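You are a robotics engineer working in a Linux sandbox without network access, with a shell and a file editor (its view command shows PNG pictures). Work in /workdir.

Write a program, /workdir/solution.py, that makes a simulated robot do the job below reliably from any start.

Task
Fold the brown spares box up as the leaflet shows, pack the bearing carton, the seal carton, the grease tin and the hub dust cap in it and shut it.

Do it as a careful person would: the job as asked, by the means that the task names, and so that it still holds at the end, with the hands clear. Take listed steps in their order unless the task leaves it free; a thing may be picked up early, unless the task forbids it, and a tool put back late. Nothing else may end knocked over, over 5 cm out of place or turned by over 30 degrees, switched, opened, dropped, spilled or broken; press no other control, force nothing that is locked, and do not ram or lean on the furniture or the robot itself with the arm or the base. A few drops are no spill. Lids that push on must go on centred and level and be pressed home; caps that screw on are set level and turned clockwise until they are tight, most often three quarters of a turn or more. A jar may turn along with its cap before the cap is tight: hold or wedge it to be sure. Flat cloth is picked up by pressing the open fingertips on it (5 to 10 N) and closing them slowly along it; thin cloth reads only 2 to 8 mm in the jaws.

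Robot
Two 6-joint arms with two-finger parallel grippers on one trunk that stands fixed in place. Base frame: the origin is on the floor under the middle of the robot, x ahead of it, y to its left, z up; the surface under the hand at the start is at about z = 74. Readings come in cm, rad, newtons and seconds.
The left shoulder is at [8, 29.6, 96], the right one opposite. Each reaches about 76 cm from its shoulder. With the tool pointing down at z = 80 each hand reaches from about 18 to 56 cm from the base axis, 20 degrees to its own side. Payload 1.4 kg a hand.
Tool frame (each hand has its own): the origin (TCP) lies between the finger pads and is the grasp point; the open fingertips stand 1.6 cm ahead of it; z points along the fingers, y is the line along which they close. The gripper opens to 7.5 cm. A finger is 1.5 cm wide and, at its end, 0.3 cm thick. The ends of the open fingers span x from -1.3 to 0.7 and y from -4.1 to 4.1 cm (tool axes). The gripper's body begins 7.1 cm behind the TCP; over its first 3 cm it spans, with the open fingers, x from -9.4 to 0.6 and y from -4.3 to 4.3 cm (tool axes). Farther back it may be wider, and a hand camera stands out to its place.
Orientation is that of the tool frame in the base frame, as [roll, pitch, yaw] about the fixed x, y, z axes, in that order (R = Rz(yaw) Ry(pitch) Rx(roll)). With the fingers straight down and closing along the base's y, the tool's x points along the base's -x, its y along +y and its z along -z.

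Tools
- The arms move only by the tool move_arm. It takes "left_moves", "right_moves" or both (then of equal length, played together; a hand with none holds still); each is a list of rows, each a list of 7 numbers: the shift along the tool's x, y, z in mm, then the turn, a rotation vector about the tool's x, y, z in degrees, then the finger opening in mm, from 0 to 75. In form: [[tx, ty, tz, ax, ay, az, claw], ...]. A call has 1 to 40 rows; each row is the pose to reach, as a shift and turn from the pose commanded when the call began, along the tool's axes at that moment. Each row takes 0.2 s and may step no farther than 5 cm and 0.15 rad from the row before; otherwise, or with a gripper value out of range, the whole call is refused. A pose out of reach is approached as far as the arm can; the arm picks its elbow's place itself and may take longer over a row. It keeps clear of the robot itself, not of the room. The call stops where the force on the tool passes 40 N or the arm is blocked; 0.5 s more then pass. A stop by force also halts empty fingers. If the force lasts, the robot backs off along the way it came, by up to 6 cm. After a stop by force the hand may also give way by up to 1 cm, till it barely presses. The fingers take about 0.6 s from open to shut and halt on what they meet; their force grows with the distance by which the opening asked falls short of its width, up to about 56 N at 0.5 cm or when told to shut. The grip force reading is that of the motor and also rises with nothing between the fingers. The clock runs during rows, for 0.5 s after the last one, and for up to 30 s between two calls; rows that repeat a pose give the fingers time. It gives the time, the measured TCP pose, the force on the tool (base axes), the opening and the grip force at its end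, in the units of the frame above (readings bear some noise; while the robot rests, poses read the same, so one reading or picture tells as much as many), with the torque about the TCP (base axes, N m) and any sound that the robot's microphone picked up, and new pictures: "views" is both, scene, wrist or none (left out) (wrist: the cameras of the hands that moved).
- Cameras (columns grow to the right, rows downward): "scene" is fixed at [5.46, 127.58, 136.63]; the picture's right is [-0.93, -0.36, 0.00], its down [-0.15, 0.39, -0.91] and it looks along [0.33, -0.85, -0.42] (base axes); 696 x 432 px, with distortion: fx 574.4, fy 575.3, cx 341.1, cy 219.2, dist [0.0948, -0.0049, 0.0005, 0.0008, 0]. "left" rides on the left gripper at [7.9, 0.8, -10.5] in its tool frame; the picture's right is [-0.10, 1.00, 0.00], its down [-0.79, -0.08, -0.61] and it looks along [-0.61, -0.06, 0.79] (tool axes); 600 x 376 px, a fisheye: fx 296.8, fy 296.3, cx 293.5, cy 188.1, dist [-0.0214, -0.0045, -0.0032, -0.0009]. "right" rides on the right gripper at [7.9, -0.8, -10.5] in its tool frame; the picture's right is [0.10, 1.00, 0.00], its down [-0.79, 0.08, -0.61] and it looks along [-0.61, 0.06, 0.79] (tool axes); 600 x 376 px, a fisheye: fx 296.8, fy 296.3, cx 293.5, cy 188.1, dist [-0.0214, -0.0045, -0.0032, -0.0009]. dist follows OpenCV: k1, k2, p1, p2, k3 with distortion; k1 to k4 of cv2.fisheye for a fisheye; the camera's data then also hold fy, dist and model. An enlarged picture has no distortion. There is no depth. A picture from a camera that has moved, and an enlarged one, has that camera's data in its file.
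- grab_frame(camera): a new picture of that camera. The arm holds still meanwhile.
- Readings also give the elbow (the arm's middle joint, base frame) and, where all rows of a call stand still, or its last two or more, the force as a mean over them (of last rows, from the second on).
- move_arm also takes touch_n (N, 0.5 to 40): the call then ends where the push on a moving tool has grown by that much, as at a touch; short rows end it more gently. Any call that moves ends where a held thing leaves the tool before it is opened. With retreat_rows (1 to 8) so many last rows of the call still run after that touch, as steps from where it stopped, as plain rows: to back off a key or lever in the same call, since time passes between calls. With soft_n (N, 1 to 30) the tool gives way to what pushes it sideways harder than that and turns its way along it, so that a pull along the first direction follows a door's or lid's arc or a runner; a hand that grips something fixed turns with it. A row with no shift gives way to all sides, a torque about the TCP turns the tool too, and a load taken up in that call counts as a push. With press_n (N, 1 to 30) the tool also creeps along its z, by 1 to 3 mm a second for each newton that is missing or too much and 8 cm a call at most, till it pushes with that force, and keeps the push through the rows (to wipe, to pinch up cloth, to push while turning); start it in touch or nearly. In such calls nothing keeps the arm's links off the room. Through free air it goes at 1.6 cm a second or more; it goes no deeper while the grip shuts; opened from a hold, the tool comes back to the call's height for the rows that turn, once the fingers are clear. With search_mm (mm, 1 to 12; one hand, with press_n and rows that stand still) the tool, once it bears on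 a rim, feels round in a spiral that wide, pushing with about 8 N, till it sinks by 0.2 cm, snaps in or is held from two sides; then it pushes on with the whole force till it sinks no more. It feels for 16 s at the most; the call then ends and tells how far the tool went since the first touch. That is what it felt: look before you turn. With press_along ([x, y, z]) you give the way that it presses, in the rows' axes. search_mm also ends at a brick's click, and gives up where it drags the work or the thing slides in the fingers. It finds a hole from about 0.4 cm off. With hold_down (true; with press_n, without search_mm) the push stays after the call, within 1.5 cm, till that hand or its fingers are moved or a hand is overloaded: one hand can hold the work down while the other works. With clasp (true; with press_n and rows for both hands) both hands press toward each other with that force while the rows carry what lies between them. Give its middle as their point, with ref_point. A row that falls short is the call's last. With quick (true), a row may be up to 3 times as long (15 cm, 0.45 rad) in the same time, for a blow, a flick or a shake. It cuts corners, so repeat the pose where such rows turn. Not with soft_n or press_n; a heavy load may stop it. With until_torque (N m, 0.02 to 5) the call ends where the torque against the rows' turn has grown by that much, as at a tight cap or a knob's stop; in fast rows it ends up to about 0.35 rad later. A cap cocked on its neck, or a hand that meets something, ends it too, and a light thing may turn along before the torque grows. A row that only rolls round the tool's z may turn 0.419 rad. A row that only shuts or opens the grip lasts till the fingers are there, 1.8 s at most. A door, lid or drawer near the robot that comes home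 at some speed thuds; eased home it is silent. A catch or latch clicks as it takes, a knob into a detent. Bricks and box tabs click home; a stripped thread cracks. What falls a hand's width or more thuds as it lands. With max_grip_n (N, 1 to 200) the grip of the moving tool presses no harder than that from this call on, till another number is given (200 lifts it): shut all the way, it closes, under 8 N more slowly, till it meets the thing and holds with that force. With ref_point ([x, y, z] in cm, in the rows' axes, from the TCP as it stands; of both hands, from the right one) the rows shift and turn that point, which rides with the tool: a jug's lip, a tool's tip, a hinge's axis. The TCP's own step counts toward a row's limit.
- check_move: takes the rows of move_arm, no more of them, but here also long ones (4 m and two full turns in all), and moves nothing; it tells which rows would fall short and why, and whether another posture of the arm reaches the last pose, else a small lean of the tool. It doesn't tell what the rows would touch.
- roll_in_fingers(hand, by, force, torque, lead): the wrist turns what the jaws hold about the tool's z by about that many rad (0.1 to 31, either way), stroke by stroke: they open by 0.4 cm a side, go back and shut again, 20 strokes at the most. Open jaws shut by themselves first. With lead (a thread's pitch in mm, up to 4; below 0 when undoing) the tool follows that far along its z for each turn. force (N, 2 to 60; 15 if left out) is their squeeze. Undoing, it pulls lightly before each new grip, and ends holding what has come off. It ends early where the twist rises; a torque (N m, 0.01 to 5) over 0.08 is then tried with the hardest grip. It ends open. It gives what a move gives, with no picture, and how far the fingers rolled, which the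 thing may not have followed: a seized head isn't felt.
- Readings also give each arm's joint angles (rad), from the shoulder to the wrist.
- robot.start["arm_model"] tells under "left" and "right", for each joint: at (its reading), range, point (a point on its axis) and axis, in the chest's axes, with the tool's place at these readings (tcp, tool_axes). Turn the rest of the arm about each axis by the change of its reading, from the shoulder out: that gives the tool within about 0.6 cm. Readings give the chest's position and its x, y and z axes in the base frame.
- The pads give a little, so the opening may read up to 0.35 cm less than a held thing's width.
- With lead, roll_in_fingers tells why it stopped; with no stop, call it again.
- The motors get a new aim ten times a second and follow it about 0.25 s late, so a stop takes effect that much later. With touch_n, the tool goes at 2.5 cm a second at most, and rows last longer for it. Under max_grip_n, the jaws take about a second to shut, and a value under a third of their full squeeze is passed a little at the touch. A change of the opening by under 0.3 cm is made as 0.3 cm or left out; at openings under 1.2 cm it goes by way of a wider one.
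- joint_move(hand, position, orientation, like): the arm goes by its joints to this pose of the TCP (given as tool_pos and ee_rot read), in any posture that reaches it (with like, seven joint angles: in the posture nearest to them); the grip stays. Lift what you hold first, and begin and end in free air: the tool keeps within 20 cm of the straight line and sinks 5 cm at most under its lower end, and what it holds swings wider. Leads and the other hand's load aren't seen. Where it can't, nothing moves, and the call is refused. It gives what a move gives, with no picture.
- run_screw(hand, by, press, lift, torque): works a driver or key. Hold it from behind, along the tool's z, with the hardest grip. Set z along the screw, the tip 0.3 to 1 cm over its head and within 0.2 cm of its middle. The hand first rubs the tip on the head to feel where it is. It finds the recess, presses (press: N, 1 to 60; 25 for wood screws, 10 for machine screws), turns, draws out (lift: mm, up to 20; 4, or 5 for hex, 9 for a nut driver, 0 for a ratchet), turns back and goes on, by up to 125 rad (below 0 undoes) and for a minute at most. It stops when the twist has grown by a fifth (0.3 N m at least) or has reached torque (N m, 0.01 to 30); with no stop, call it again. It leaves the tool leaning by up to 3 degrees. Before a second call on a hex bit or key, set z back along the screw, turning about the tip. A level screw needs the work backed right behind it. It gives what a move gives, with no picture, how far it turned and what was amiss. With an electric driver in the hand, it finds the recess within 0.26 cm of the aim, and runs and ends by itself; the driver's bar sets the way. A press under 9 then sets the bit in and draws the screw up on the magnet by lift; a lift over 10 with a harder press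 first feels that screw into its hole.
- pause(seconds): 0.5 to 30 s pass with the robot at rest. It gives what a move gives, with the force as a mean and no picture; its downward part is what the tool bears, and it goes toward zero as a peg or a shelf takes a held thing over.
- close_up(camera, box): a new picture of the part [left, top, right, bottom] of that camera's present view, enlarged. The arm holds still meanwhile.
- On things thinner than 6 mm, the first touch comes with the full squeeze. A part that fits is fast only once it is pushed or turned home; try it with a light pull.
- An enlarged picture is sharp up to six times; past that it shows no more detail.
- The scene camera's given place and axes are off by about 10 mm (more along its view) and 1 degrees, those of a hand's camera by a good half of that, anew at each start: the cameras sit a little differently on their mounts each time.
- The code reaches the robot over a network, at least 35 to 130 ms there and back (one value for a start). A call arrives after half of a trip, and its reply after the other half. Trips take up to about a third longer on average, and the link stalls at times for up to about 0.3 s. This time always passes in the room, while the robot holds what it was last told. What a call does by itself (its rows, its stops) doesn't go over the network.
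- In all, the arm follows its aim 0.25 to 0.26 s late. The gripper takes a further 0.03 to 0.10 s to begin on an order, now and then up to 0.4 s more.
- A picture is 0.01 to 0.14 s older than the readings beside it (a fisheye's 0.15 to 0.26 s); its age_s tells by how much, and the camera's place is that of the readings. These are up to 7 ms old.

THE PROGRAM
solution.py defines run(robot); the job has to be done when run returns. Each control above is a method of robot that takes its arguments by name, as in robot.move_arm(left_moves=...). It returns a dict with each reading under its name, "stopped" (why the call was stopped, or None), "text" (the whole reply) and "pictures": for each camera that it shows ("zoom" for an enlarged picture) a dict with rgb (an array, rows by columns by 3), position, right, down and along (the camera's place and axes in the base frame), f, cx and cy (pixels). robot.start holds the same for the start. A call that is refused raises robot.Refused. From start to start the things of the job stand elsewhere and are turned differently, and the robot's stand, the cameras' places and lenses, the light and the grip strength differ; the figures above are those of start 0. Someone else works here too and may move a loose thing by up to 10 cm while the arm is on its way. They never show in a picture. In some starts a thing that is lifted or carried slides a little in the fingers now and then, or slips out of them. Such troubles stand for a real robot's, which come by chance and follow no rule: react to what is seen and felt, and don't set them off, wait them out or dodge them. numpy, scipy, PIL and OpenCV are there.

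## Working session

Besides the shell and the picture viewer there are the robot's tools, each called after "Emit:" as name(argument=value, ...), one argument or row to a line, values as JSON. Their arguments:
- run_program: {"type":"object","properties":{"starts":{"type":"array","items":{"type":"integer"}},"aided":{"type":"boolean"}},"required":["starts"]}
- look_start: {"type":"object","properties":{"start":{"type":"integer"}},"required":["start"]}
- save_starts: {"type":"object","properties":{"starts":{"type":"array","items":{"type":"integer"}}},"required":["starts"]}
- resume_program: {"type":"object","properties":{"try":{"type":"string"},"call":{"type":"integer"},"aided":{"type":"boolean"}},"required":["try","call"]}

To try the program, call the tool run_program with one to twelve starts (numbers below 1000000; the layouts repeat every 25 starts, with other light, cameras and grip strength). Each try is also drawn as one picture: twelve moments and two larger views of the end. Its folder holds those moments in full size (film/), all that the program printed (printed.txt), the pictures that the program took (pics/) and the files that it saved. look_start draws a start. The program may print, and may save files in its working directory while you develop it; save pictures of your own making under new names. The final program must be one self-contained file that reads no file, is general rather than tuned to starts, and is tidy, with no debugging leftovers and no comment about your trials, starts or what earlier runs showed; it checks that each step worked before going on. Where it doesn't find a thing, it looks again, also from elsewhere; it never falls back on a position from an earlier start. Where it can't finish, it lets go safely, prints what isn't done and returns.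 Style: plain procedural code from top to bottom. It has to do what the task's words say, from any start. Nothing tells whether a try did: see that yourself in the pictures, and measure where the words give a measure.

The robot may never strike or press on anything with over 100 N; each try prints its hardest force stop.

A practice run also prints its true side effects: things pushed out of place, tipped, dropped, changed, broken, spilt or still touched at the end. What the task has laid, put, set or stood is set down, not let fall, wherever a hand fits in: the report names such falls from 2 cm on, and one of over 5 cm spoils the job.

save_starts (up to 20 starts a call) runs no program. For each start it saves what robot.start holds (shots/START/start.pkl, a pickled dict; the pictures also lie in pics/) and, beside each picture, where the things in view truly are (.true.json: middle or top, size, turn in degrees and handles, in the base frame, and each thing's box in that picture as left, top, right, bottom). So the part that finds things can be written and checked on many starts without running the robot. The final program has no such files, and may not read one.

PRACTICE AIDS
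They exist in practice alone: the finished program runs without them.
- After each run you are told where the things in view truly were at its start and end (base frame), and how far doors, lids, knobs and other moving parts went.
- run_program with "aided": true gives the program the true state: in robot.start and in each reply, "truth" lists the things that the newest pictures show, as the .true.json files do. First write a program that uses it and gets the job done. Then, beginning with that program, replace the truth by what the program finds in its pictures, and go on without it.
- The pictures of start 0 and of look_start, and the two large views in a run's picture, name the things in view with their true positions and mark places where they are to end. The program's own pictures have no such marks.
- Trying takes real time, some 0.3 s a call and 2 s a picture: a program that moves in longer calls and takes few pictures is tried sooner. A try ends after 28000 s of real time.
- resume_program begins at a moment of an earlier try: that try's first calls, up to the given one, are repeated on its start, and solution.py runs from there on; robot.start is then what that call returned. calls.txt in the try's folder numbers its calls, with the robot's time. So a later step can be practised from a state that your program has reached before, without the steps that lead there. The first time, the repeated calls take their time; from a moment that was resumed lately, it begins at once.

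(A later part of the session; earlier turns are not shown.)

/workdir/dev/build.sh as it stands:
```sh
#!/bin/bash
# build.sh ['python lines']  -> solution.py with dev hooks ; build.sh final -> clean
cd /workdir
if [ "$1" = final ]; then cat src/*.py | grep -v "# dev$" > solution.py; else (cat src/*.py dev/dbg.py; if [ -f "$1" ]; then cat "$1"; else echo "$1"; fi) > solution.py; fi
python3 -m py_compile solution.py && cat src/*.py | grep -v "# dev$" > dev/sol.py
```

View /workdir/runs/062_start19/film.png

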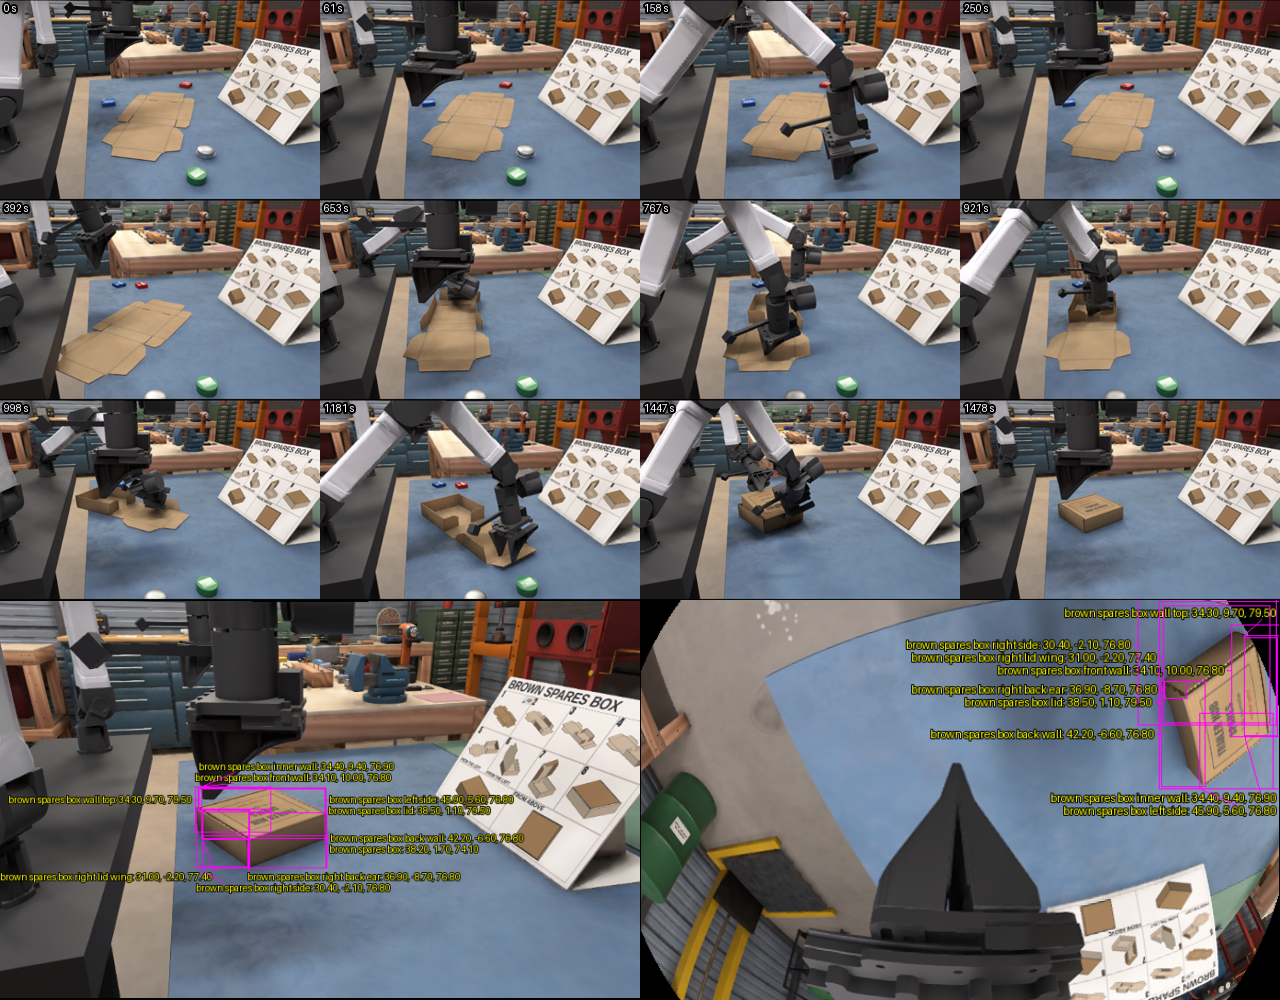

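Emit:
run_program(
  starts=[13,14,17,18,20,21,22,23,24],
  aided=true,
)

```text
start 13: the program ran to its end; ended at 1370 s after 567 calls; force stops 1, the hardest at 40 N; side effects: none; picture: runs/063_start13/film.png
truly, at the start (base frame, cm): brown spares box middle [37.8, -10.6, 74.1], turned -32.0 degrees; bearing carton middle [35.9, 19.7, 75.0], turned -155.0 degrees; brown spares box inside top [37.9, -10.5, 74.3], turned -32.0 degrees; seal carton middle [36.1, 29.4, 74.9], turned 132.0 degrees; grease tin middle [64.6, -38.7, 75.1], turned 145.0 degrees; hub dust cap middle [61.4, -56.7, 75.1], turned 11.0 degrees; brown spares box left back ear middle [34.4, 5.3, 74.1], turned to 0.0 degrees (shut 90.0, open 0.0); brown spares box left side middle [28.2, -4.7, 74.1], turned to 0.0 degrees (shut 90.0, open 0.0); brown spares box left lid wing middle [41.4, 14.7, 74.1], turned to 0.0 degrees (shut 90.0, open 0.0); brown spares box back wall middle [44.0, -0.6, 74.1], turned to -0.0 degrees (shut 90.0, open 0.0); brown spares box left front ear middle [22.0, -14.7, 74.1], turned to -0.0 degrees (shut 90.0, open 0.0); brown spares box lid middle [50.0, 9.0, 74.1], turned to 0.0 degrees (shut 90.0, open 0.0); brown spares box front wall middle [31.5, -20.7, 74.1], turned to -0.0 degrees (shut 90.0, open 0.0); brown spares box wall top middle [29.9, -23.2, 74.1], turned to -0.0 degrees (shut 90.0, open 0.0); brown spares box right back ear middle [53.6, -6.6, 74.1], turned to 0.0 degrees (shut 90.0, open 0.0); brown spares box right side middle [47.4, -16.6, 74.1], turned to 0.0 degrees (shut 90.0, open 0.0)
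truly, at the end (base frame, cm): brown spares box middle [39.0, -3.0, 74.1], turned -23.0 degrees; brown spares box inside top [39.1, -2.8, 74.3], turned -23.0 degrees; brown spares box wall top middle [35.6, -11.2, 79.5], turned to 82.6 degrees (shut 90.0, open 0.0); brown spares box front wall middle [35.5, -11.5, 76.8], turned to 89.5 degrees (shut 90.0, open 0.0); brown spares box inner wall middle [35.8, -10.8, 76.9], turned to 96.7 degrees (shut 90.0, open 0.0); brown spares box lid flap middle [35.9, -10.4, 77.3], turned to 87.5 degrees (shut 90.0, open 0.0); brown spares box left back ear middle [37.1, 7.4, 76.8], turned to 89.5 degrees (shut 90.0, open 0.0); brown spares box back wall middle [42.6, 5.6, 76.8], turned to 87.6 degrees (shut 90.0, open 0.0); brown spares box lid middle [39.3, -2.3, 79.5], turned to 92.2 degrees (shut 90.0, open 0.0); brown spares box left lid wing middle [31.6, 0.5, 77.4], turned to 91.2 degrees (shut 90.0, open 0.0); brown spares box right lid wing middle [46.7, -5.8, 77.4], turned to 92.1 degrees (shut 90.0, open 0.0); brown spares box right side middle [47.0, -6.3, 76.8], turned to 89.3 degrees (shut 90.0, open 0.0); brown spares box left side middle [31.0, 0.4, 76.8], turned to 89.4 degrees (shut 90.0, open 0.0)
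truly, parts that move: brown spares box left back ear turns from 90 (shut) to 0 (open) degrees: 0 at the start, -35.8 to 161.6 on the way, 89.5 at the end; brown spares box left side turns from 90 (shut) to 0 (open) degrees: 0 at the start, 0 to 150.2 on the way, 89.4 at the end; brown spares box left lid wing turns from 90 (shut) to 0 (open) degrees: 0 at the start, 0 to 154.9 on the way, 91.2 at the end; brown spares box back wall turns from 90 (shut) to 0 (open) degrees: -0 at the start, -1.5 to 90.6 on the way, 87.6 at the end; brown spares box left front ear turns from 90 (shut) to 0 (open) degrees: -0 at the start, -35.3 to 152 on the way, 89.6 at the end; brown spares box lid turns from 90 (shut) to 0 (open) degrees: 0 at the start, -0.3 to 92.2 on the way, 92.2 at the end; brown spares box front wall turns from 90 (shut) to 0 (open) degrees: -0 at the start, -0.3 to 90.6 on the way, 89.5 at the end; brown spares box wall top turns from 90 (shut) to 0 (open) degrees: -0 at the start, -2.2 to 85 on the way, 82.6 at the end

start 14: the program ran to its end; ended at 1361 s after 544 calls; force stops 0; side effects: none; picture: runs/063_start14/film.png
truly, at the start (base frame, cm): brown spares box middle [49.3, 4.9, 74.1], turned -163.0 degrees; bearing carton middle [60.5, 36.4, 75.0], turned -17.0 degrees; brown spares box inside top [49.3, 4.7, 74.3], turned -163.0 degrees; seal carton middle [43.4, 43.4, 74.9], turned 151.0 degrees; grease tin middle [34.1, -12.6, 75.1], turned 62.0 degrees; hub dust cap middle [33.9, -22.9, 75.1], turned 167.0 degrees; brown spares box right front ear middle [35.0, 12.9, 74.1], turned to -0.0 degrees (shut 90.0, open 0.0); brown spares box inner wall middle [44.1, 21.9, 74.1], turned to -0.0 degrees (shut 90.0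, open 0.0); brown spares box wall top middle [45.0, 19.1, 74.1], turned to -0.0 degrees (shut 90.0, open 0.0); brown spares box right side middle [38.4, 1.6, 74.1], turned to 0.0 degrees (shut 90.0, open 0.0); brown spares box front wall middle [45.8, 16.2, 74.1], turned to -0.0 degrees (shut 90.0, open 0.0); brown spares box right back ear middle [41.9, -9.6, 74.1], turned to 0.0 degrees (shut 90.0, open 0.0); brown spares box left front ear middle [56.7, 19.4, 74.1], turned to -0.0 degrees (shut 90.0, open 0.0); brown spares box right lid wing middle [46.2, -20.6, 74.1], turned to 0.0 degrees (shut 90.0, open 0.0); brown spares box back wall middle [52.7, -6.4, 74.1], turned to -0.0 degrees (shut 90.0, open 0.0); brown spares box left side middle [60.1, 8.2, 74.1], turned to 0.0 degrees (shut 90.0, open 0.0)
truly, at the end (base frame, cm): brown spares box middle [39.2, 2.2, 74.1], turned -157.0 degrees; brown spares box inside top [39.3, 2.0, 74.3], turned -157.0 degrees; brown spares box wall top middle [35.8, 10.3, 79.5], turned to 83.1 degrees (shut 90.0, open 0.0); brown spares box front wall middle [35.7, 10.7, 76.8], turned to 89.5 degrees (shut 90.0, open 0.0); brown spares box left front ear middle [41.1, 12.5, 76.8], turned to 89.6 degrees (shut 90.0, open 0.0); brown spares box inner wall middle [35.9, 10.0, 76.9], turned to 96.1 degrees (shut 90.0, open 0.0); brown spares box lid flap middle [36.1, 9.6, 77.3], turned to 87.5 degrees (shut 90.0, open 0.0); brown spares box right back ear middle [37.3, -8.2, 76.8], turned to 89.6 degrees (shut 90.0, open 0.0); brown spares box back wall middle [42.8, -6.4, 76.8], turned to 87.6 degrees (shut 90.0, open 0.0); brown spares box lid middle [39.5, 1.5, 79.5], turned to 92.1 degrees (shut 90.0, open 0.0); brown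 spares box right lid wing middle [31.8, -1.3, 77.4], turned to 90.8 degrees (shut 90.0, open 0.0); brown spares box right side middle [31.2, -1.2, 76.8], turned to 89.2 degrees (shut 90.0, open 0.0); brown spares box left lid wing middle [46.8, 5.0, 77.4], turned to 91.5 degrees (shut 90.0, open 0.0); brown spares box left side middle [47.2, 5.5, 76.8], turned to 89.9 degrees (shut 90.0, open 0.0)
truly, parts that move: brown spares box right front ear turns from 90 (shut) to 0 (open) degrees: -0 at the start, -36.6 to 152.2 on the way, 89.6 at the end; brown spares box inner wall turns from 90 (shut) to 0 (open) degrees: -0 at the start, -0 to 129.8 on the way, 96.1 at the end; brown spares box wall top turns from 90 (shut) to 0 (open) degrees: -0 at the start, -2.2 to 84.6 on the way, 83.1 at the end; brown spares box right side turns from 90 (shut) to 0 (open) degrees: 0 at the start, 0 to 150.5 on the way, 89.2 at the end; brown spares box front wall turns from 90 (shut) to 0 (open) degrees: -0 at the start, -0.4 to 90.6 on the way, 89.5 at the end; brown spares box right back ear turns from 90 (shut) to 0 (open) degrees: 0 at the start, -37 to 161.8 on the way, 89.6 at the end; brown spares box left front ear turns from 90 (shut) to 0 (open) degrees: -0 at the start, -42 to 152.2 on the way, 89.6 at the end; brown spares box right lid wing turns from 90 (shut) to 0 (open) degrees: 0 at the start, 0 to 154.2 on the way, 90.8 at the end

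start 17: the program ran to its end; ended at 1426 s after 595 calls; force stops 0; side effects: none; picture: runs/063_start17/film.png
truly, at the start (base frame, cm): brown spares box middle [49.0, -5.7, 74.1], turned -155.0 degrees; bearing carton middle [62.9, 34.1, 75.0], turned -2.0 degrees; brown spares box inside top [49.0, -5.8, 74.3], turned -155.0 degrees; seal carton middle [39.3, 36.5, 74.9], turned 61.0 degrees; grease tin middle [44.5, -50.8, 75.1], turned 127.0 degrees; hub dust cap middle [37.9, -27.6, 75.1], turned 129.0 degrees; brown spares box inner wall middle [41.6, 10.5, 74.1], turned to -0.0 degrees (shut 90.0, open 0.0); brown spares box right front ear middle [33.8, 0.3, 74.1], turned to -0.0 degrees (shut 90.0, open 0.0); brown spares box wall top middle [42.8, 7.8, 74.1], turned to -0.0 degrees (shut 90.0, open 0.0); brown spares box front wall middle [44.1, 5.1, 74.1], turned to -0.0 degrees (shut 90.0, open 0.0); brown spares box right side middle [38.7, -10.4, 74.1], turned to 0.0 degrees (shut 90.0, open 0.0); brown spares box right back ear middle [43.6, -21.1, 74.1], turned to 0.0 degrees (shut 90.0, open 0.0); brown spares box left front ear middle [54.4, 9.7, 74.1], turned to -0.0 degrees (shut 90.0, open 0.0); brown spares box back wall middle [53.9, -16.4, 74.1], turned to -0.0 degrees (shut 90.0, open 0.0); brown spares box right lid wing middle [49.4, -31.3, 74.1], turned to 0.0 degrees (shut 90.0, open 0.0); brown spares box left side middle [59.3, -1.0, 74.1], turned to 0.0 degrees (shut 90.0, open 0.0)
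truly, at the end (base frame, cm): brown spares box middle [38.9, 0.7, 74.1], turned -157.0 degrees; brown spares box wall top middle [35.5, 8.9, 79.5], turned to 85.1 degrees (shut 90.0, open 0.0); brown spares box front wall middle [35.4, 9.2, 76.8], turned to 89.5 degrees (shut 90.0, open 0.0); brown spares box left front ear middle [40.8, 11.1, 76.8], turned to 89.6 degrees (shut 90.0, open 0.0); brown spares box inner wall middle [35.7, 8.5, 76.9], turned to 94.6 degrees (shut 90.0, open 0.0); brown spares box lid flap middle [35.8, 8.1, 77.3], turned to 87.1 degrees (shut 90.0, open 0.0); brown spares box right back ear middle [37.0, -9.6, 76.8], turned to 89.9 degrees (shut 90.0, open 0.0); brown spares box back wall middle [42.5, -7.8, 76.8], turned to 87.6 degrees (shut 90.0, open 0.0); brown spares box right lid wing middle [31.5, -2.8, 77.4], turned to 91.3 degrees (shut 90.0, open 0.0); brown spares box right side middle [30.9, -2.6, 76.8], turned to 89.2 degrees (shut 90.0, open 0.0); brown spares box lid middle [39.2, 0.1, 79.5], turned to 92.1 degrees (shut 90.0, open 0.0); brown spares box left lid wing middle [46.6, 3.5, 77.4], turned to 92.4 degrees (shut 90.0, open 0.0); brown spares box left side middle [46.9, 4.1, 76.8], turned to 89.7 degrees (shut 90.0, open 0.0)
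truly, parts that move: brown spares box inner wall turns from 90 (shut) to 0 (open) degrees: -0 at the start, -0 to 129.7 on the way, 94.6 at the end; brown spares box right front ear turns from 90 (shut) to 0 (open) degrees: -0 at the start, -38.4 to 152.3 on the way, 89.6 at the end; brown spares box wall top turns from 90 (shut) to 0 (open) degrees: -0 at the start, -2 to 86.8 on the way, 85.1 at the end; brown spares box front wall turns from 90 (shut) to 0 (open) degrees: -0 at the start, -0.3 to 90.6 on the way, 89.5 at the end; brown spares box right side turns from 90 (shut) to 0 (open) degrees: 0 at the start, 0 to 150.8 on the way, 89.2 at the end; brown spares box right back ear turns from 90 (shut) to 0 (open) degrees: 0 at the start, -38.8 to 161.5 on the way, 89.9 at the end; brown spares box left front ear turns from 90 (shut) to 0 (open) degrees: -0 at the start, -40.6 to 151.9 on the way, 89.6 at the end; brown spares box back wall turns from 90 (shut) to 0 (open) degrees: -0 at the start, -0.9 to 90.5 on the way, 87.6 at the end

start 18: the program ran to its end; ended at 1364 s after 569 calls; force stops 0; side effects: none; picture: runs/063_start18/film.png
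truly, at the start (base frame, cm): brown spares box middle [43.2, 3.3, 74.1], turned -156.0 degrees; bearing carton middle [46.3, 28.2, 75.0], turned -147.0 degrees; brown spares box inside top [43.3, 3.1, 74.3], turned -156.0 degrees; seal carton middle [27.5, 27.8, 74.9], turned 154.0 degrees; grease tin middle [67.8, -38.0, 75.1], turned -42.0 degrees; hub dust cap middle [40.0, -37.7, 75.1], turned 105.0 degrees; brown spares box right front ear middle [28.1, 9.3, 74.1], turned to -0.0 degrees (shut 90.0, open 0.0); brown spares box right back ear middle [37.8, -12.1, 74.1], turned to 0.0 degrees (shut 90.0, open 0.0); brown spares box front wall middle [38.4, 14.0, 74.1], turned to -0.0 degrees (shut 90.0, open 0.0); brown spares box wall top middle [37.2, 16.8, 74.1], turned to -0.0 degrees (shut 90.0, open 0.0); brown spares box inner wall middle [35.9, 19.4, 74.1], turned to -0.0 degrees (shut 90.0, open 0.0); brown spares box right side middle [32.9, -1.4, 74.1], turned to 0.0 degrees (shut 90.0, open 0.0); brown spares box right lid wing middle [43.5, -22.4, 74.1], turned to 0.0 degrees (shut 90.0, open 0.0); brown spares box back wall middle [48.1, -7.5, 74.1], turned to -0.0 degrees (shut 90.0, open 0.0); brown spares box left front ear middle [48.7, 18.6, 74.1], turned to -0.0 degrees (shut 90.0, open 0.0); brown spares box lid middle [52.8, -17.8, 74.1], turned to 0.0 degrees (shut 90.0, open 0.0)
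truly, at the end (base frame, cm): brown spares box middle [39.7, 1.9, 74.1], turned -157.0 degrees; brown spares box inside top [39.8, 1.7, 74.3], turned -157.0 degrees; brown spares box wall top middle [36.2, 10.0, 79.5], turned to 82.4 degrees (shut 90.0, open 0.0); brown spares box front wall middle [36.1, 10.3, 76.8], turned to 89.5 degrees (shut 90.0, open 0.0); brown spares box left front ear middle [41.5, 12.3, 76.8], turned to 89.6 degrees (shut 90.0, open 0.0); brown spares box inner wall middle [36.4, 9.7, 76.9], turned to 97.0 degrees (shut 90.0, open 0.0); brown spares box lid flap middle [36.6, 9.3, 77.3], turned to 87.3 degrees (shut 90.0, open 0.0); brown spares box right back ear middle [37.9, -8.5, 76.8], turned to 89.8 degrees (shut 90.0, open 0.0); brown spares box back wall middle [43.3, -6.7, 76.8], turned to 87.6 degrees (shut 90.0, open 0.0); brown spares box right lid wing middle [32.3, -1.6, 77.4], turned to 91.0 degrees (shut 90.0, open 0.0); brown spares box right side middle [31.7, -1.5, 76.8], turned to 89.2 degrees (shut 90.0, open 0.0); brown spares box lid middle [40.0, 1.2, 79.5], turned to 92.1 degrees (shut 90.0, open 0.0); brown spares box left side middle [47.7, 5.3, 76.8], turned to 90.0 degrees (shut 90.0, open 0.0)
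truly, parts that move: brown spares box right front ear turns from 90 (shut) to 0 (open) degrees: -0 at the start, -33.5 to 151.9 on the way, 89.9 at the end; brown spares box right back ear turns from 90 (shut) to 0 (open) degrees: 0 at the start, -33.9 to 161.7 on the way, 89.8 at the end; brown spares box front wall turns from 90 (shut) to 0 (open) degrees: -0 at the start, -0.4 to 90.6 on the way, 89.5 at the end; brown spares box wall top turns from 90 (shut) to 0 (open) degrees: -0 at the start, -2.4 to 85 on the way, 82.4 at the end; brown spares box inner wall turns from 90 (shut) to 0 (open) degrees: -0 at the start, -0 to 129.1 on the way, 97 at the end; brown spares box right side turns from 90 (shut) to 0 (open) degrees: 0 at the start, 0 to 149.7 on the way, 89.2 at the end; brown spares box right lid wing turns from 90 (shut) to 0 (open) degrees: 0 at the start, 0 to 154.4 on the way, 91 at the end; brown spares box back wall turns from 90 (shut) to 0 (open) degrees: -0 at the start, -1.2 to 90.6 on the way, 87.6 at the end

start 20: the program ran to its end; ended at 1415 s after 572 calls; force stops 1, the hardest at 40 N; side effects: none; picture: runs/063_start20/film.png
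truly, at the start (base frame, cm): brown spares box middle [50.2, 10.2, 74.1], turned -169.0 degrees; bearing carton middle [26.2, 35.9, 75.0], turned -70.0 degrees; brown spares box inside top [50.2, 10.0, 74.3], turned -169.0 degrees; seal carton middle [55.9, 52.3, 74.9], turned -156.0 degrees; grease tin middle [24.4, -17.2, 75.1], turned 16.0 degrees; hub dust cap middle [46.5, -36.7, 75.1], turned -132.0 degrees; brown spares box right back ear middle [41.3, -3.5, 74.1], turned to 0.0 degrees (shut 90.0, open 0.0); brown spares box right front ear middle [36.8, 19.6, 74.1], turned to -0.0 degrees (shut 90.0, open 0.0); brown spares box right lid wing middle [44.5, -14.8, 74.1], turned to 0.0 degrees (shut 90.0, open 0.0); brown spares box right side middle [39.0, 8.0, 74.1], turned to 0.0 degrees (shut 90.0, open 0.0); brown spares box inner wall middle [46.8, 27.6, 74.1], turned to -0.0 degrees (shut 90.0, open 0.0); brown spares box wall top middle [47.4, 24.7, 74.1], turned to -0.0 degrees (shut 90.0, open 0.0); brown spares box front wall middle [47.9, 21.8, 74.1], turned to -0.0 degrees (shut 90.0, open 0.0); brown spares box back wall middle [52.4, -1.4, 74.1], turned to -0.0 degrees (shut 90.0, open 0.0); brown spares box lid middle [54.5, -12.5, 74.1], turned to 0.0 degrees (shut 90.0, open 0.0); brown spares box lid flap middle [56.6, -23.2, 74.1], turned to 0.0 degrees (shut 90.0, open 0.0)
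truly, at the end (base frame, cm): brown spares box middle [40.3, 2.6, 74.1], turned -158.0 degrees; brown spares box inside top [40.3, 2.4, 74.3], turned -158.0 degrees; brown spares box wall top middle [37.0, 10.8, 79.5], turned to 83.4 degrees (shut 90.0, open 0.0); brown spares box front wall middle [36.8, 11.1, 76.8], turned to 89.5 degrees (shut 90.0, open 0.0); brown spares box left front ear middle [42.3, 12.9, 76.8], turned to 89.6 degrees (shut 90.0, open 0.0); brown spares box inner wall middle [37.1, 10.5, 76.9], turned to 96.4 degrees (shut 90.0, open 0.0); brown spares box lid flap middle [37.3, 10.1, 77.3], turned to 87.0 degrees (shut 90.0, open 0.0); brown spares box right back ear middle [38.3, -7.8, 76.8], turned to 89.7 degrees (shut 90.0, open 0.0); brown spares box lid middle [40.5, 1.9, 79.5], turned to 92.1 degrees (shut 90.0, open 0.0); brown spares box back wall middle [43.8, -6.0, 76.8], turned to 87.6 degrees (shut 90.0, open 0.0); brown spares box left lid wing middle [47.9, 5.3, 77.4], turned to 92.8 degrees (shut 90.0, open 0.0); brown spares box left side middle [48.3, 5.8, 76.8], turned to 89.5 degrees (shut 90.0, open 0.0); brown spares box right lid wing middle [32.9, -0.8, 77.4], turned to 91.5 degrees (shut 90.0, open 0.0); brown spares box right side middle [32.2, -0.7, 76.8], turned to 89.3 degrees (shut 90.0, open 0.0)
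truly, parts that move: brown spares box right back ear turns from 90 (shut) to 0 (open) degrees: 0 at the start, -36.5 to 161.5 on the way, 89.7 at the end; brown spares box right front ear turns from 90 (shut) to 0 (open) degrees: -0 at the start, -36.1 to 152.1 on the way, 89.7 at the end; brown spares box right lid wing turns from 90 (shut) to 0 (open) degrees: 0 at the start, 0 to 155.6 on the way, 91.5 at the end; brown spares box right side turns from 90 (shut) to 0 (open) degrees: 0 at the start, 0 to 150.3 on the way, 89.3 at the end; brown spares box inner wall turns from 90 (shut) to 0 (open) degrees: -0 at the start, -0 to 128.6 on the way, 96.4 at the end; brown spares box wall top turns from 90 (shut) to 0 (open) degrees: -0 at the start, -2.3 to 84.6 on the way, 83.4 at the end; brown spares box front wall turns from 90 (shut) to 0 (open) degrees: -0 at the start, -0.3 to 90.6 on the way, 89.5 at the end; brown spares box back wall turns from 90 (shut) to 0 (open) degrees: -0 at the start, -1.1 to 90.5 on the way, 87.6 at the end

start 21: the program ran to its end; ended at 1308 s after 527 calls; force stops 0; side effects: none; picture: runs/063_start21/film.png
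truly, at the start (base frame, cm): brown spares box middle [46.0, 12.7, 74.1], turned 158.0 degrees; bearing carton middle [55.0, 39.4, 75.0], turned 68.0 degrees; brown spares box inside top [45.9, 12.6, 74.3], turned 158.0 degrees; seal carton middle [64.6, 49.1, 74.9], turned -56.0 degrees; grease tin middle [56.0, -25.3, 75.1], turned -9.0 degrees; hub dust cap middle [45.0, -25.6, 75.1], turned 14.0 degrees; brown spares box lid flap middle [33.1, -18.7, 74.1], turned to 0.0 degrees (shut 90.0, open 0.0); brown spares box right front ear middle [40.0, 27.9, 74.1], turned to -0.0 degrees (shut 90.0, open 0.0); brown spares box left lid wing middle [46.6, -12.9, 74.1], turned to 0.0 degrees (shut 90.0, open 0.0); brown spares box lid middle [37.2, -8.7, 74.1], turned to 0.0 degrees (shut 90.0, open 0.0); brown spares box right side middle [35.5, 17.0, 74.1], turned to 0.0 degrees (shut 90.0, open 0.0); brown spares box inner wall middle [52.7, 29.1, 74.1], turned to -0.0 degrees (shut 90.0, open 0.0); brown spares box wall top middle [51.6, 26.4, 74.1], turned to -0.0 degrees (shut 90.0, open 0.0)
truly, at the end (base frame, cm): brown spares box middle [39.9, 2.4, 74.1], turned -157.0 degrees; bearing carton middle [40.9, 7.5, 75.3], turned 25.0 degrees; brown spares box inside top [40.0, 2.3, 74.3], turned -157.0 degrees; seal carton middle [34.6, 4.7, 75.2], turned -157.0 degrees; brown spares box wall top middle [36.4, 10.5, 79.5], turned to 79.9 degrees (shut 90.0, open 0.0); brown spares box front wall middle [36.2, 10.8, 76.8], turned to 89.6 degrees (shut 90.0, open 0.0); brown spares box left front ear middle [41.7, 12.8, 76.8], turned to 89.6 degrees (shut 90.0, open 0.0); brown spares box inner wall middle [36.5, 10.2, 77.0], turned to 99.3 degrees (shut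 90.0, open 0.0); brown spares box lid flap middle [36.7, 9.8, 77.4], turned to 87.5 degrees (shut 90.0, open 0.0); brown spares box right front ear middle [31.1, 8.2, 76.8], turned to 89.6 degrees (shut 90.0, open 0.0); brown spares box right back ear middle [38.1, -8.0, 76.8], turned to 89.7 degrees (shut 90.0, open 0.0); brown spares box back wall middle [43.6, -6.1, 76.8], turned to 87.6 degrees (shut 90.0, open 0.0); brown spares box right lid wing middle [32.6, -1.2, 77.4], turned to 91.1 degrees (shut 90.0, open 0.0); brown spares box lid middle [40.2, 1.8, 79.5], turned to 92.0 degrees (shut 90.0, open 0.0); brown spares box right side middle [31.9, -1.0, 76.8], turned to 89.2 degrees (shut 90.0, open 0.0); brown spares box left lid wing middle [47.5, 5.3, 77.4], turned to 92.8 degrees (shut 90.0, open 0.0)
truly, parts that move: brown spares box lid flap turns from 90 (shut) to 0 (open) degrees: 0 at the start, -15.4 to 108.1 on the way, 87.5 at the end; brown spares box right front ear turns from 90 (shut) to 0 (open) degrees: -0 at the start, -29.9 to 152 on the way, 89.6 at the end; brown spares box left lid wing turns from 90 (shut) to 0 (open) degrees: 0 at the start, 0 to 157.8 on the way, 92.8 at the end; brown spares box lid turns from 90 (shut) to 0 (open) degrees: 0 at the start, -0.3 to 92 on the way, 92 at the end; brown spares box right side turns from 90 (shut) to 0 (open) degrees: 0 at the start, 0 to 148.8 on the way, 89.2 at the end; brown spares box inner wall turns from 90 (shut) to 0 (open) degrees: -0 at the start, -0 to 127.7 on the way, 99.3 at the end; brown spares box wall top turns from 90 (shut) to 0 (open) degrees: -0 at the start, -2.1 to 82 on the way, 79.9 at the end; brown spares box front wall turns from 90 (shut) to 0 (open) degrees: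 -0 at the start, -0.3 to 90.6 on the way, 89.6 at the end

start 22: the program ran to its end; ended at 1424 s after 583 calls; force stops 0; side effects: none; picture: runs/063_start22/film.png
truly, at the start (base frame, cm): brown spares box middle [41.0, -0.3, 74.1], turned -143.0 degrees; bearing carton middle [69.1, 28.5, 75.0], turned -96.0 degrees; brown spares box inside top [41.1, -0.4, 74.3], turned -143.0 degrees; seal carton middle [59.9, 40.7, 74.9], turned -153.0 degrees; grease tin middle [64.7, -42.8, 75.1], turned 173.0 degrees; hub dust cap middle [39.7, -35.1, 75.1], turned -38.0 degrees; brown spares box right side middle [32.0, -7.2, 74.1], turned to 0.0 degrees (shut 90.0, open 0.0); brown spares box right back ear middle [39.2, -16.5, 74.1], turned to 0.0 degrees (shut 90.0, open 0.0); brown spares box right front ear middle [24.9, 2.2, 74.1], turned to -0.0 degrees (shut 90.0, open 0.0); brown spares box back wall middle [48.2, -9.7, 74.1], turned to -0.0 degrees (shut 90.0, open 0.0); brown spares box right lid wing middle [47.1, -25.2, 74.1], turned to 0.0 degrees (shut 90.0, open 0.0); brown spares box front wall middle [33.8, 9.1, 74.1], turned to -0.0 degrees (shut 90.0, open 0.0); brown spares box wall top middle [32.0, 11.5, 74.1], turned to -0.0 degrees (shut 90.0, open 0.0); brown spares box lid middle [55.1, -18.6, 74.1], turned to 0.0 degrees (shut 90.0, open 0.0); brown spares box inner wall middle [30.2, 13.8, 74.1], turned to -0.0 degrees (shut 90.0, open 0.0); brown spares box left side middle [50.0, 6.6, 74.1], turned to 0.0 degrees (shut 90.0, open 0.0)
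truly, at the end (base frame, cm): brown spares box middle [39.4, 2.3, 74.1], turned -158.0 degrees; brown spares box inside top [39.5, 2.1, 74.3], turned -158.0 degrees; brown spares box wall top middle [36.1, 10.5, 79.5], turned to 86.0 degrees (shut 90.0, open 0.0); brown spares box front wall middle [35.9, 10.8, 76.8], turned to 89.5 degrees (shut 90.0, open 0.0); brown spares box left front ear middle [41.3, 12.6, 76.8], turned to 89.6 degrees (shut 90.0, open 0.0); brown spares box inner wall middle [36.2, 10.1, 76.9], turned to 93.5 degrees (shut 90.0, open 0.0); brown spares box lid flap middle [36.4, 9.7, 77.3], turned to 87.4 degrees (shut 90.0, open 0.0); brown spares box right back ear middle [37.5, -8.0, 76.8], turned to 90.5 degrees (shut 90.0, open 0.0); brown spares box back wall middle [43.0, -6.3, 76.8], turned to 87.7 degrees (shut 90.0, open 0.0); brown spares box lid middle [39.7, 1.6, 79.5], turned to 92.1 degrees (shut 90.0, open 0.0); brown spares box right lid wing middle [32.0, -1.1, 77.4], turned to 91.4 degrees (shut 90.0, open 0.0); brown spares box right side middle [31.4, -1.0, 76.8], turned to 89.2 degrees (shut 90.0, open 0.0); brown spares box left side middle [47.4, 5.6, 76.8], turned to 90.0 degrees (shut 90.0, open 0.0)
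truly, parts that move: brown spares box right side turns from 90 (shut) to 0 (open) degrees: 0 at the start, 0 to 150.8 on the way, 89.2 at the end; brown spares box right back ear turns from 90 (shut) to 0 (open) degrees: 0 at the start, -38.5 to 161.1 on the way, 90.5 at the end; brown spares box right front ear turns from 90 (shut) to 0 (open) degrees: -0 at the start, -38.1 to 152.7 on the way, 89.6 at the end; brown spares box back wall turns from 90 (shut) to 0 (open) degrees: -0 at the start, -1.6 to 90.5 on the way, 87.7 at the end; brown spares box right lid wing turns from 90 (shut) to 0 (open) degrees: 0 at the start, 0 to 155 on the way, 91.4 at the end; brown spares box front wall turns from 90 (shut) to 0 (open) degrees: -0 at the start, -0.2 to 90.6 on the way, 89.5 at the end; brown spares box wall top turns from 90 (shut) to 0 (open) degrees: -0 at the start, -2.2 to 87.8 on the way, 86 at the end; brown spares box lid turns from 90 (shut) to 0 (open) degrees: 0 at the start, -0.2 to 92.1 on the way, 92.1 at the end

start 23: the program ran to its end; ended at 1301 s after 545 calls; force stops 0; side effects: none; picture: runs/063_start23/film.png
truly, at the start (base frame, cm): brown spares box middle [50.1, 9.3, 74.1], turned -177.0 degrees; bearing carton middle [28.0, 41.0, 75.0], turned 28.0 degrees; brown spares box inside top [50.1, 9.1, 74.3], turned -177.0 degrees; seal carton middle [41.9, 36.5, 74.9], turned 35.0 degrees; grease tin middle [34.8, -26.1, 75.1], turned 42.0 degrees; hub dust cap middle [27.2, -9.1, 75.1], turned -24.0 degrees; brown spares box right front ear middle [38.2, 20.5, 74.1], turned to -0.0 degrees (shut 90.0, open 0.0); brown spares box right back ear middle [39.4, -3.0, 74.1], turned to 0.0 degrees (shut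 90.0, open 0.0); brown spares box right side middle [38.8, 8.8, 74.1], turned to 0.0 degrees (shut 90.0, open 0.0); brown spares box wall top middle [49.4, 24.1, 74.1], turned to -0.0 degrees (shut 90.0, open 0.0); brown spares box inner wall middle [49.2, 27.0, 74.1], turned to -0.0 degrees (shut 90.0, open 0.0); brown spares box front wall middle [49.5, 21.1, 74.1], turned to -0.0 degrees (shut 90.0, open 0.0); brown spares box right lid wing middle [40.9, -14.6, 74.1], turned to 0.0 degrees (shut 90.0, open 0.0); brown spares box back wall middle [50.6, -2.5, 74.1], turned to -0.0 degrees (shut 90.0, open 0.0); brown spares box lid middle [51.2, -13.8, 74.1], turned to 0.0 degrees (shut 90.0, open 0.0); brown spares box left front ear middle [60.8, 21.6, 74.1], turned to -0.0 degrees (shut 90.0, open 0.0)
truly, at the end (base frame, cm): brown spares box middle [39.0, 2.0, 74.1], turned -157.0 degrees; brown spares box inside top [39.1, 1.8, 74.3], turned -157.0 degrees; brown spares box wall top middle [35.6, 10.1, 79.5], turned to 81.5 degrees (shut 90.0, open 0.0); brown spares box front wall middle [35.4, 10.4, 76.8], turned to 89.5 degrees (shut 90.0, open 0.0); brown spares box left front ear middle [40.9, 12.4, 76.8], turned to 89.6 degrees (shut 90.0, open 0.0); brown spares box inner wall middle [35.7, 9.8, 76.9], turned to 97.6 degrees (shut 90.0, open 0.0); brown spares box lid flap middle [35.9, 9.4, 77.3], turned to 87.7 degrees (shut 90.0, open 0.0); brown spares box right back ear middle [37.2, -8.4, 76.8], turned to 89.8 degrees (shut 90.0, open 0.0); brown spares box back wall middle [42.7, -6.5, 76.8], turned to 87.7 degrees (shut 90.0, open 0.0); brown spares box lid middle [39.3, 1.3, 79.5], turned to 92.0 degrees (shut 90.0, open 0.0); brown spares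 box right lid wing middle [31.7, -1.5, 77.4], turned to 91.0 degrees (shut 90.0, open 0.0); brown spares box right side middle [31.0, -1.4, 76.8], turned to 89.2 degrees (shut 90.0, open 0.0); brown spares box left lid wing middle [46.7, 4.9, 77.4], turned to 91.2 degrees (shut 90.0, open 0.0); brown spares box left side middle [47.0, 5.4, 76.8], turned to 89.2 degrees (shut 90.0, open 0.0)
truly, parts that move: brown spares box right front ear turns from 90 (shut) to 0 (open) degrees: -0 at the start, -36.9 to 151.8 on the way, 89.6 at the end; brown spares box right back ear turns from 90 (shut) to 0 (open) degrees: 0 at the start, -37.4 to 161.9 on the way, 89.8 at the end; brown spares box right side turns from 90 (shut) to 0 (open) degrees: 0 at the start, 0 to 150.5 on the way, 89.2 at the end; brown spares box wall top turns from 90 (shut) to 0 (open) degrees: -0 at the start, -2.3 to 83.2 on the way, 81.5 at the end; brown spares box inner wall turns from 90 (shut) to 0 (open) degrees: -0 at the start, -0 to 128.2 on the way, 97.6 at the end; brown spares box front wall turns from 90 (shut) to 0 (open) degrees: -0 at the start, -0.4 to 90.6 on the way, 89.5 at the end; brown spares box right lid wing turns from 90 (shut) to 0 (open) degrees: 0 at the start, 0 to 154.3 on the way, 91 at the end; brown spares box back wall turns from 90 (shut) to 0 (open) degrees: -0 at the start, -1.3 to 90.5 on the way, 87.7 at the end

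start 24: the program ran to its end; ended at 1305 s after 539 calls; force stops 0; side effects: none; picture: runs/063_start24/film.png
truly, at the start (base frame, cm): brown spares box middle [42.3, -2.9, 74.1], turned 140.0 degrees; bearing carton middle [32.2, 25.6, 75.0], turned -59.0 degrees; brown spares box inside top [42.2, -3.1, 74.3], turned 140.0 degrees; seal carton middle [47.0, 29.2, 74.9], turned -172.0 degrees; grease tin middle [44.5, -30.8, 75.1], turned 79.0 degrees; hub dust cap middle [58.2, -23.3, 75.1], turned -41.0 degrees; brown spares box right side middle [33.6, 4.3, 74.1], turned to 0.0 degrees (shut 90.0, open 0.0); brown spares box right back ear middle [26.1, -4.7, 74.1], turned to 0.0 degrees (shut 90.0, open 0.0); brown spares box right front ear middle [41.2, 13.3, 74.1], turned to -0.0 degrees (shut 90.0, open 0.0); brown spares box back wall middle [34.7, -12.0, 74.1], turned to -0.0 degrees (shut 90.0, open 0.0); brown spares box front wall middle [49.9, 6.1, 74.1], turned to -0.0 degrees (shut 90.0, open 0.0); brown spares box right lid wing middle [19.4, -14.4, 74.1], turned to 0.0 degrees (shut 90.0, open 0.0); brown spares box left lid wing middle [35.1, -27.6, 74.1], turned to 0.0 degrees (shut 90.0, open 0.0); brown spares box lid flap middle [20.5, -29.0, 74.1], turned to 0.0 degrees (shut 90.0, open 0.0); brown spares box wall top middle [51.8, 8.4, 74.1], turned to -0.0 degrees (shut 90.0, open 0.0); brown spares box inner wall middle [53.7, 10.7, 74.1], turned to -0.0 degrees (shut 90.0, open 0.0)
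truly, at the end (base frame, cm): brown spares box middle [39.5, 0.9, 74.1], turned -159.0 degrees; brown spares box inside top [39.5, 0.8, 74.3], turned -159.0 degrees; brown spares box wall top middle [36.2, 9.2, 79.5], turned to 81.8 degrees (shut 90.0, open 0.0); brown spares box front wall middle [36.1, 9.5, 76.8], turned to 89.5 degrees (shut 90.0, open 0.0); brown spares box left front ear middle [41.6, 11.3, 76.8], turned to 89.6 degrees (shut 90.0, open 0.0); brown spares box inner wall middle [36.4, 8.8, 76.9], turned to 97.5 degrees (shut 90.0, open 0.0); brown spares box lid flap middle [36.5, 8.4, 77.4], turned to 87.6 degrees (shut 90.0, open 0.0); brown spares box right back ear middle [37.3, -9.4, 76.8], turned to 89.7 degrees (shut 90.0, open 0.0); brown spares box back wall middle [42.9, -7.7, 76.8], turned to 87.6 degrees (shut 90.0, open 0.0); brown spares box right lid wing middle [32.0, -2.4, 77.4], turned to 90.1 degrees (shut 90.0, open 0.0); brown spares box right side middle [31.4, -2.2, 76.8], turned to 89.2 degrees (shut 90.0, open 0.0); brown spares box lid middle [39.7, 0.3, 79.5], turned to 92.0 degrees (shut 90.0, open 0.0); brown spares box left lid wing middle [47.2, 3.6, 77.4], turned to 92.1 degrees (shut 90.0, open 0.0); brown spares box left side middle [47.6, 4.1, 76.8], turned to 89.4 degrees (shut 90.0, open 0.0)
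truly, parts that move: brown spares box right side turns from 90 (shut) to 0 (open) degrees: 0 at the start, 0 to 150.4 on the way, 89.2 at the end; brown spares box right back ear turns from 90 (shut) to 0 (open) degrees: 0 at the start, -37.2 to 159.2 on the way, 89.7 at the end; brown spares box right front ear turns from 90 (shut) to 0 (open) degrees: -0 at the start, -36.8 to 153 on the way, 89.6 at the end; brown spares box back wall turns from 90 (shut) to 0 (open) degrees: -0 at the start, -2.2 to 90.5 on the way, 87.6 at the end; brown spares box front wall turns from 90 (shut) to 0 (open) degrees: -0 at the start, -0.4 to 90.6 on the way, 89.5 at the end; brown spares box right lid wing turns from 90 (shut) to 0 (open) degrees: 0 at the start, 0 to 152.9 on the way, 90.1 at the end; brown spares box left lid wing turns from 90 (shut) to 0 (open) degrees: 0 at the start, 0 to 156.6 on the way, 92.1 at the end; brown spares box lid flap turns from 90 (shut) to 0 (open) degrees: 0 at the start, -15.6 to 104.8 on the way, 87.6 at the end
```

```bash
cd /workdir && cp solution.py dev/good_dev_063.py && rm -rf dev/src_063 && cp -r src dev/src_063; grep -E 'Try|Not|Trace|route|off its|force on|shutting' runs/063_start*/out.txt | cut -c6-190; dev/build.sh final; wc -l solution.py; python3 -m pyflakes solution.py 2>&1 | head; awk '{ if (length($0)>140) c++ } END {print c" long lines"}' solution.py
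```

```text
063_start13/out.txt:cut short: stopped in row 6 (left hand): the force on the tool passed its limit at 40 N (the readings are from after the stop); the commanded pose is now the measure
063_start13/out.txt:Trying again: a move was cut short: stopped in row 6 (left hand): the force on the tool passed its limit at 40 N (the readings are from after the stop); the commande
063_start13/out.txt:Trying again: the left hand missed the card.
063_start13/out.txt:[564] t1361 shutting the lid: 39.2,-2.9,-22 err 0.1,0.1,0.2 sh 0.95 nBe=97(90) B=89(88) lid=89(92) flap=46(88)
063_start14/out.txt:[541] t1352 shutting the lid: 38.9,2.3,-157 err 0.1,-0.0,-0.3 sh 0.97 nBe=97(90) B=88(88) lid=90(92) flap=52(88)
063_start17/out.txt:Trying again: the bearing carton slipped out of the fingers.
063_start17/out.txt:[592] t1416 shutting the lid: 39.0,1.4,-157 err 0.0,-0.1,-0.2 sh 0.96 nBe=97(90) B=90(88) lid=90(92) flap=51(87)
063_start18/out.txt:[566] t1356 shutting the lid: 38.9,2.2,-157 err -0.2,0.0,0.0 sh 0.93 nBe=97(90) fBe=97(90) B=88(88) lid=98(92) flap=50(87)
063_start20/out.txt:cut short: stopped in row 6 (right hand): the force on the tool passed its limit at 40 N (the readings are from after the stop); the commanded pose is now the measur
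063_start20/out.txt:Trying again: a move was cut short: stopped in row 6 (right hand): the force on the tool passed its limit at 40 N (the readings are from after the stop); the command
063_start20/out.txt:[569] t1405 shutting the lid: 39.0,3.0,-158 err 0.1,-0.0,-0.4 sh 0.96 nBe=97(90) B=87(88) lid=90(92) flap=51(87)
063_start21/out.txt:[524] t1297 shutting the lid: 39.1,2.4,-157 err 0.2,-0.0,0.5 sh 0.95 nBe=97(90) B=88(88) lid=90(92) flap=52(88)
063_start22/out.txt:[580] t1415 shutting the lid: 38.9,2.4,-158 err 0.1,0.0,-0.3 sh 0.96 B=88(88) lid=92(92) flap=45(87)
063_start23/out.txt:[542] t1293 shutting the lid: 38.7,2.4,-156 err 0.0,0.0,0.3 sh 0.95 nBe=97(90) B=87(88) lid=91(92) flap=47(88)
063_start24/out.txt:[536] t1296 shutting the lid: 39.4,1.5,-158 err 0.0,0.2,0.2 sh 0.97 nBe=97(90) B=88(88) lid=92(92) flap=52(88)
1773 solution.py
python3.13: No module named pyflakes
3 long lines
```

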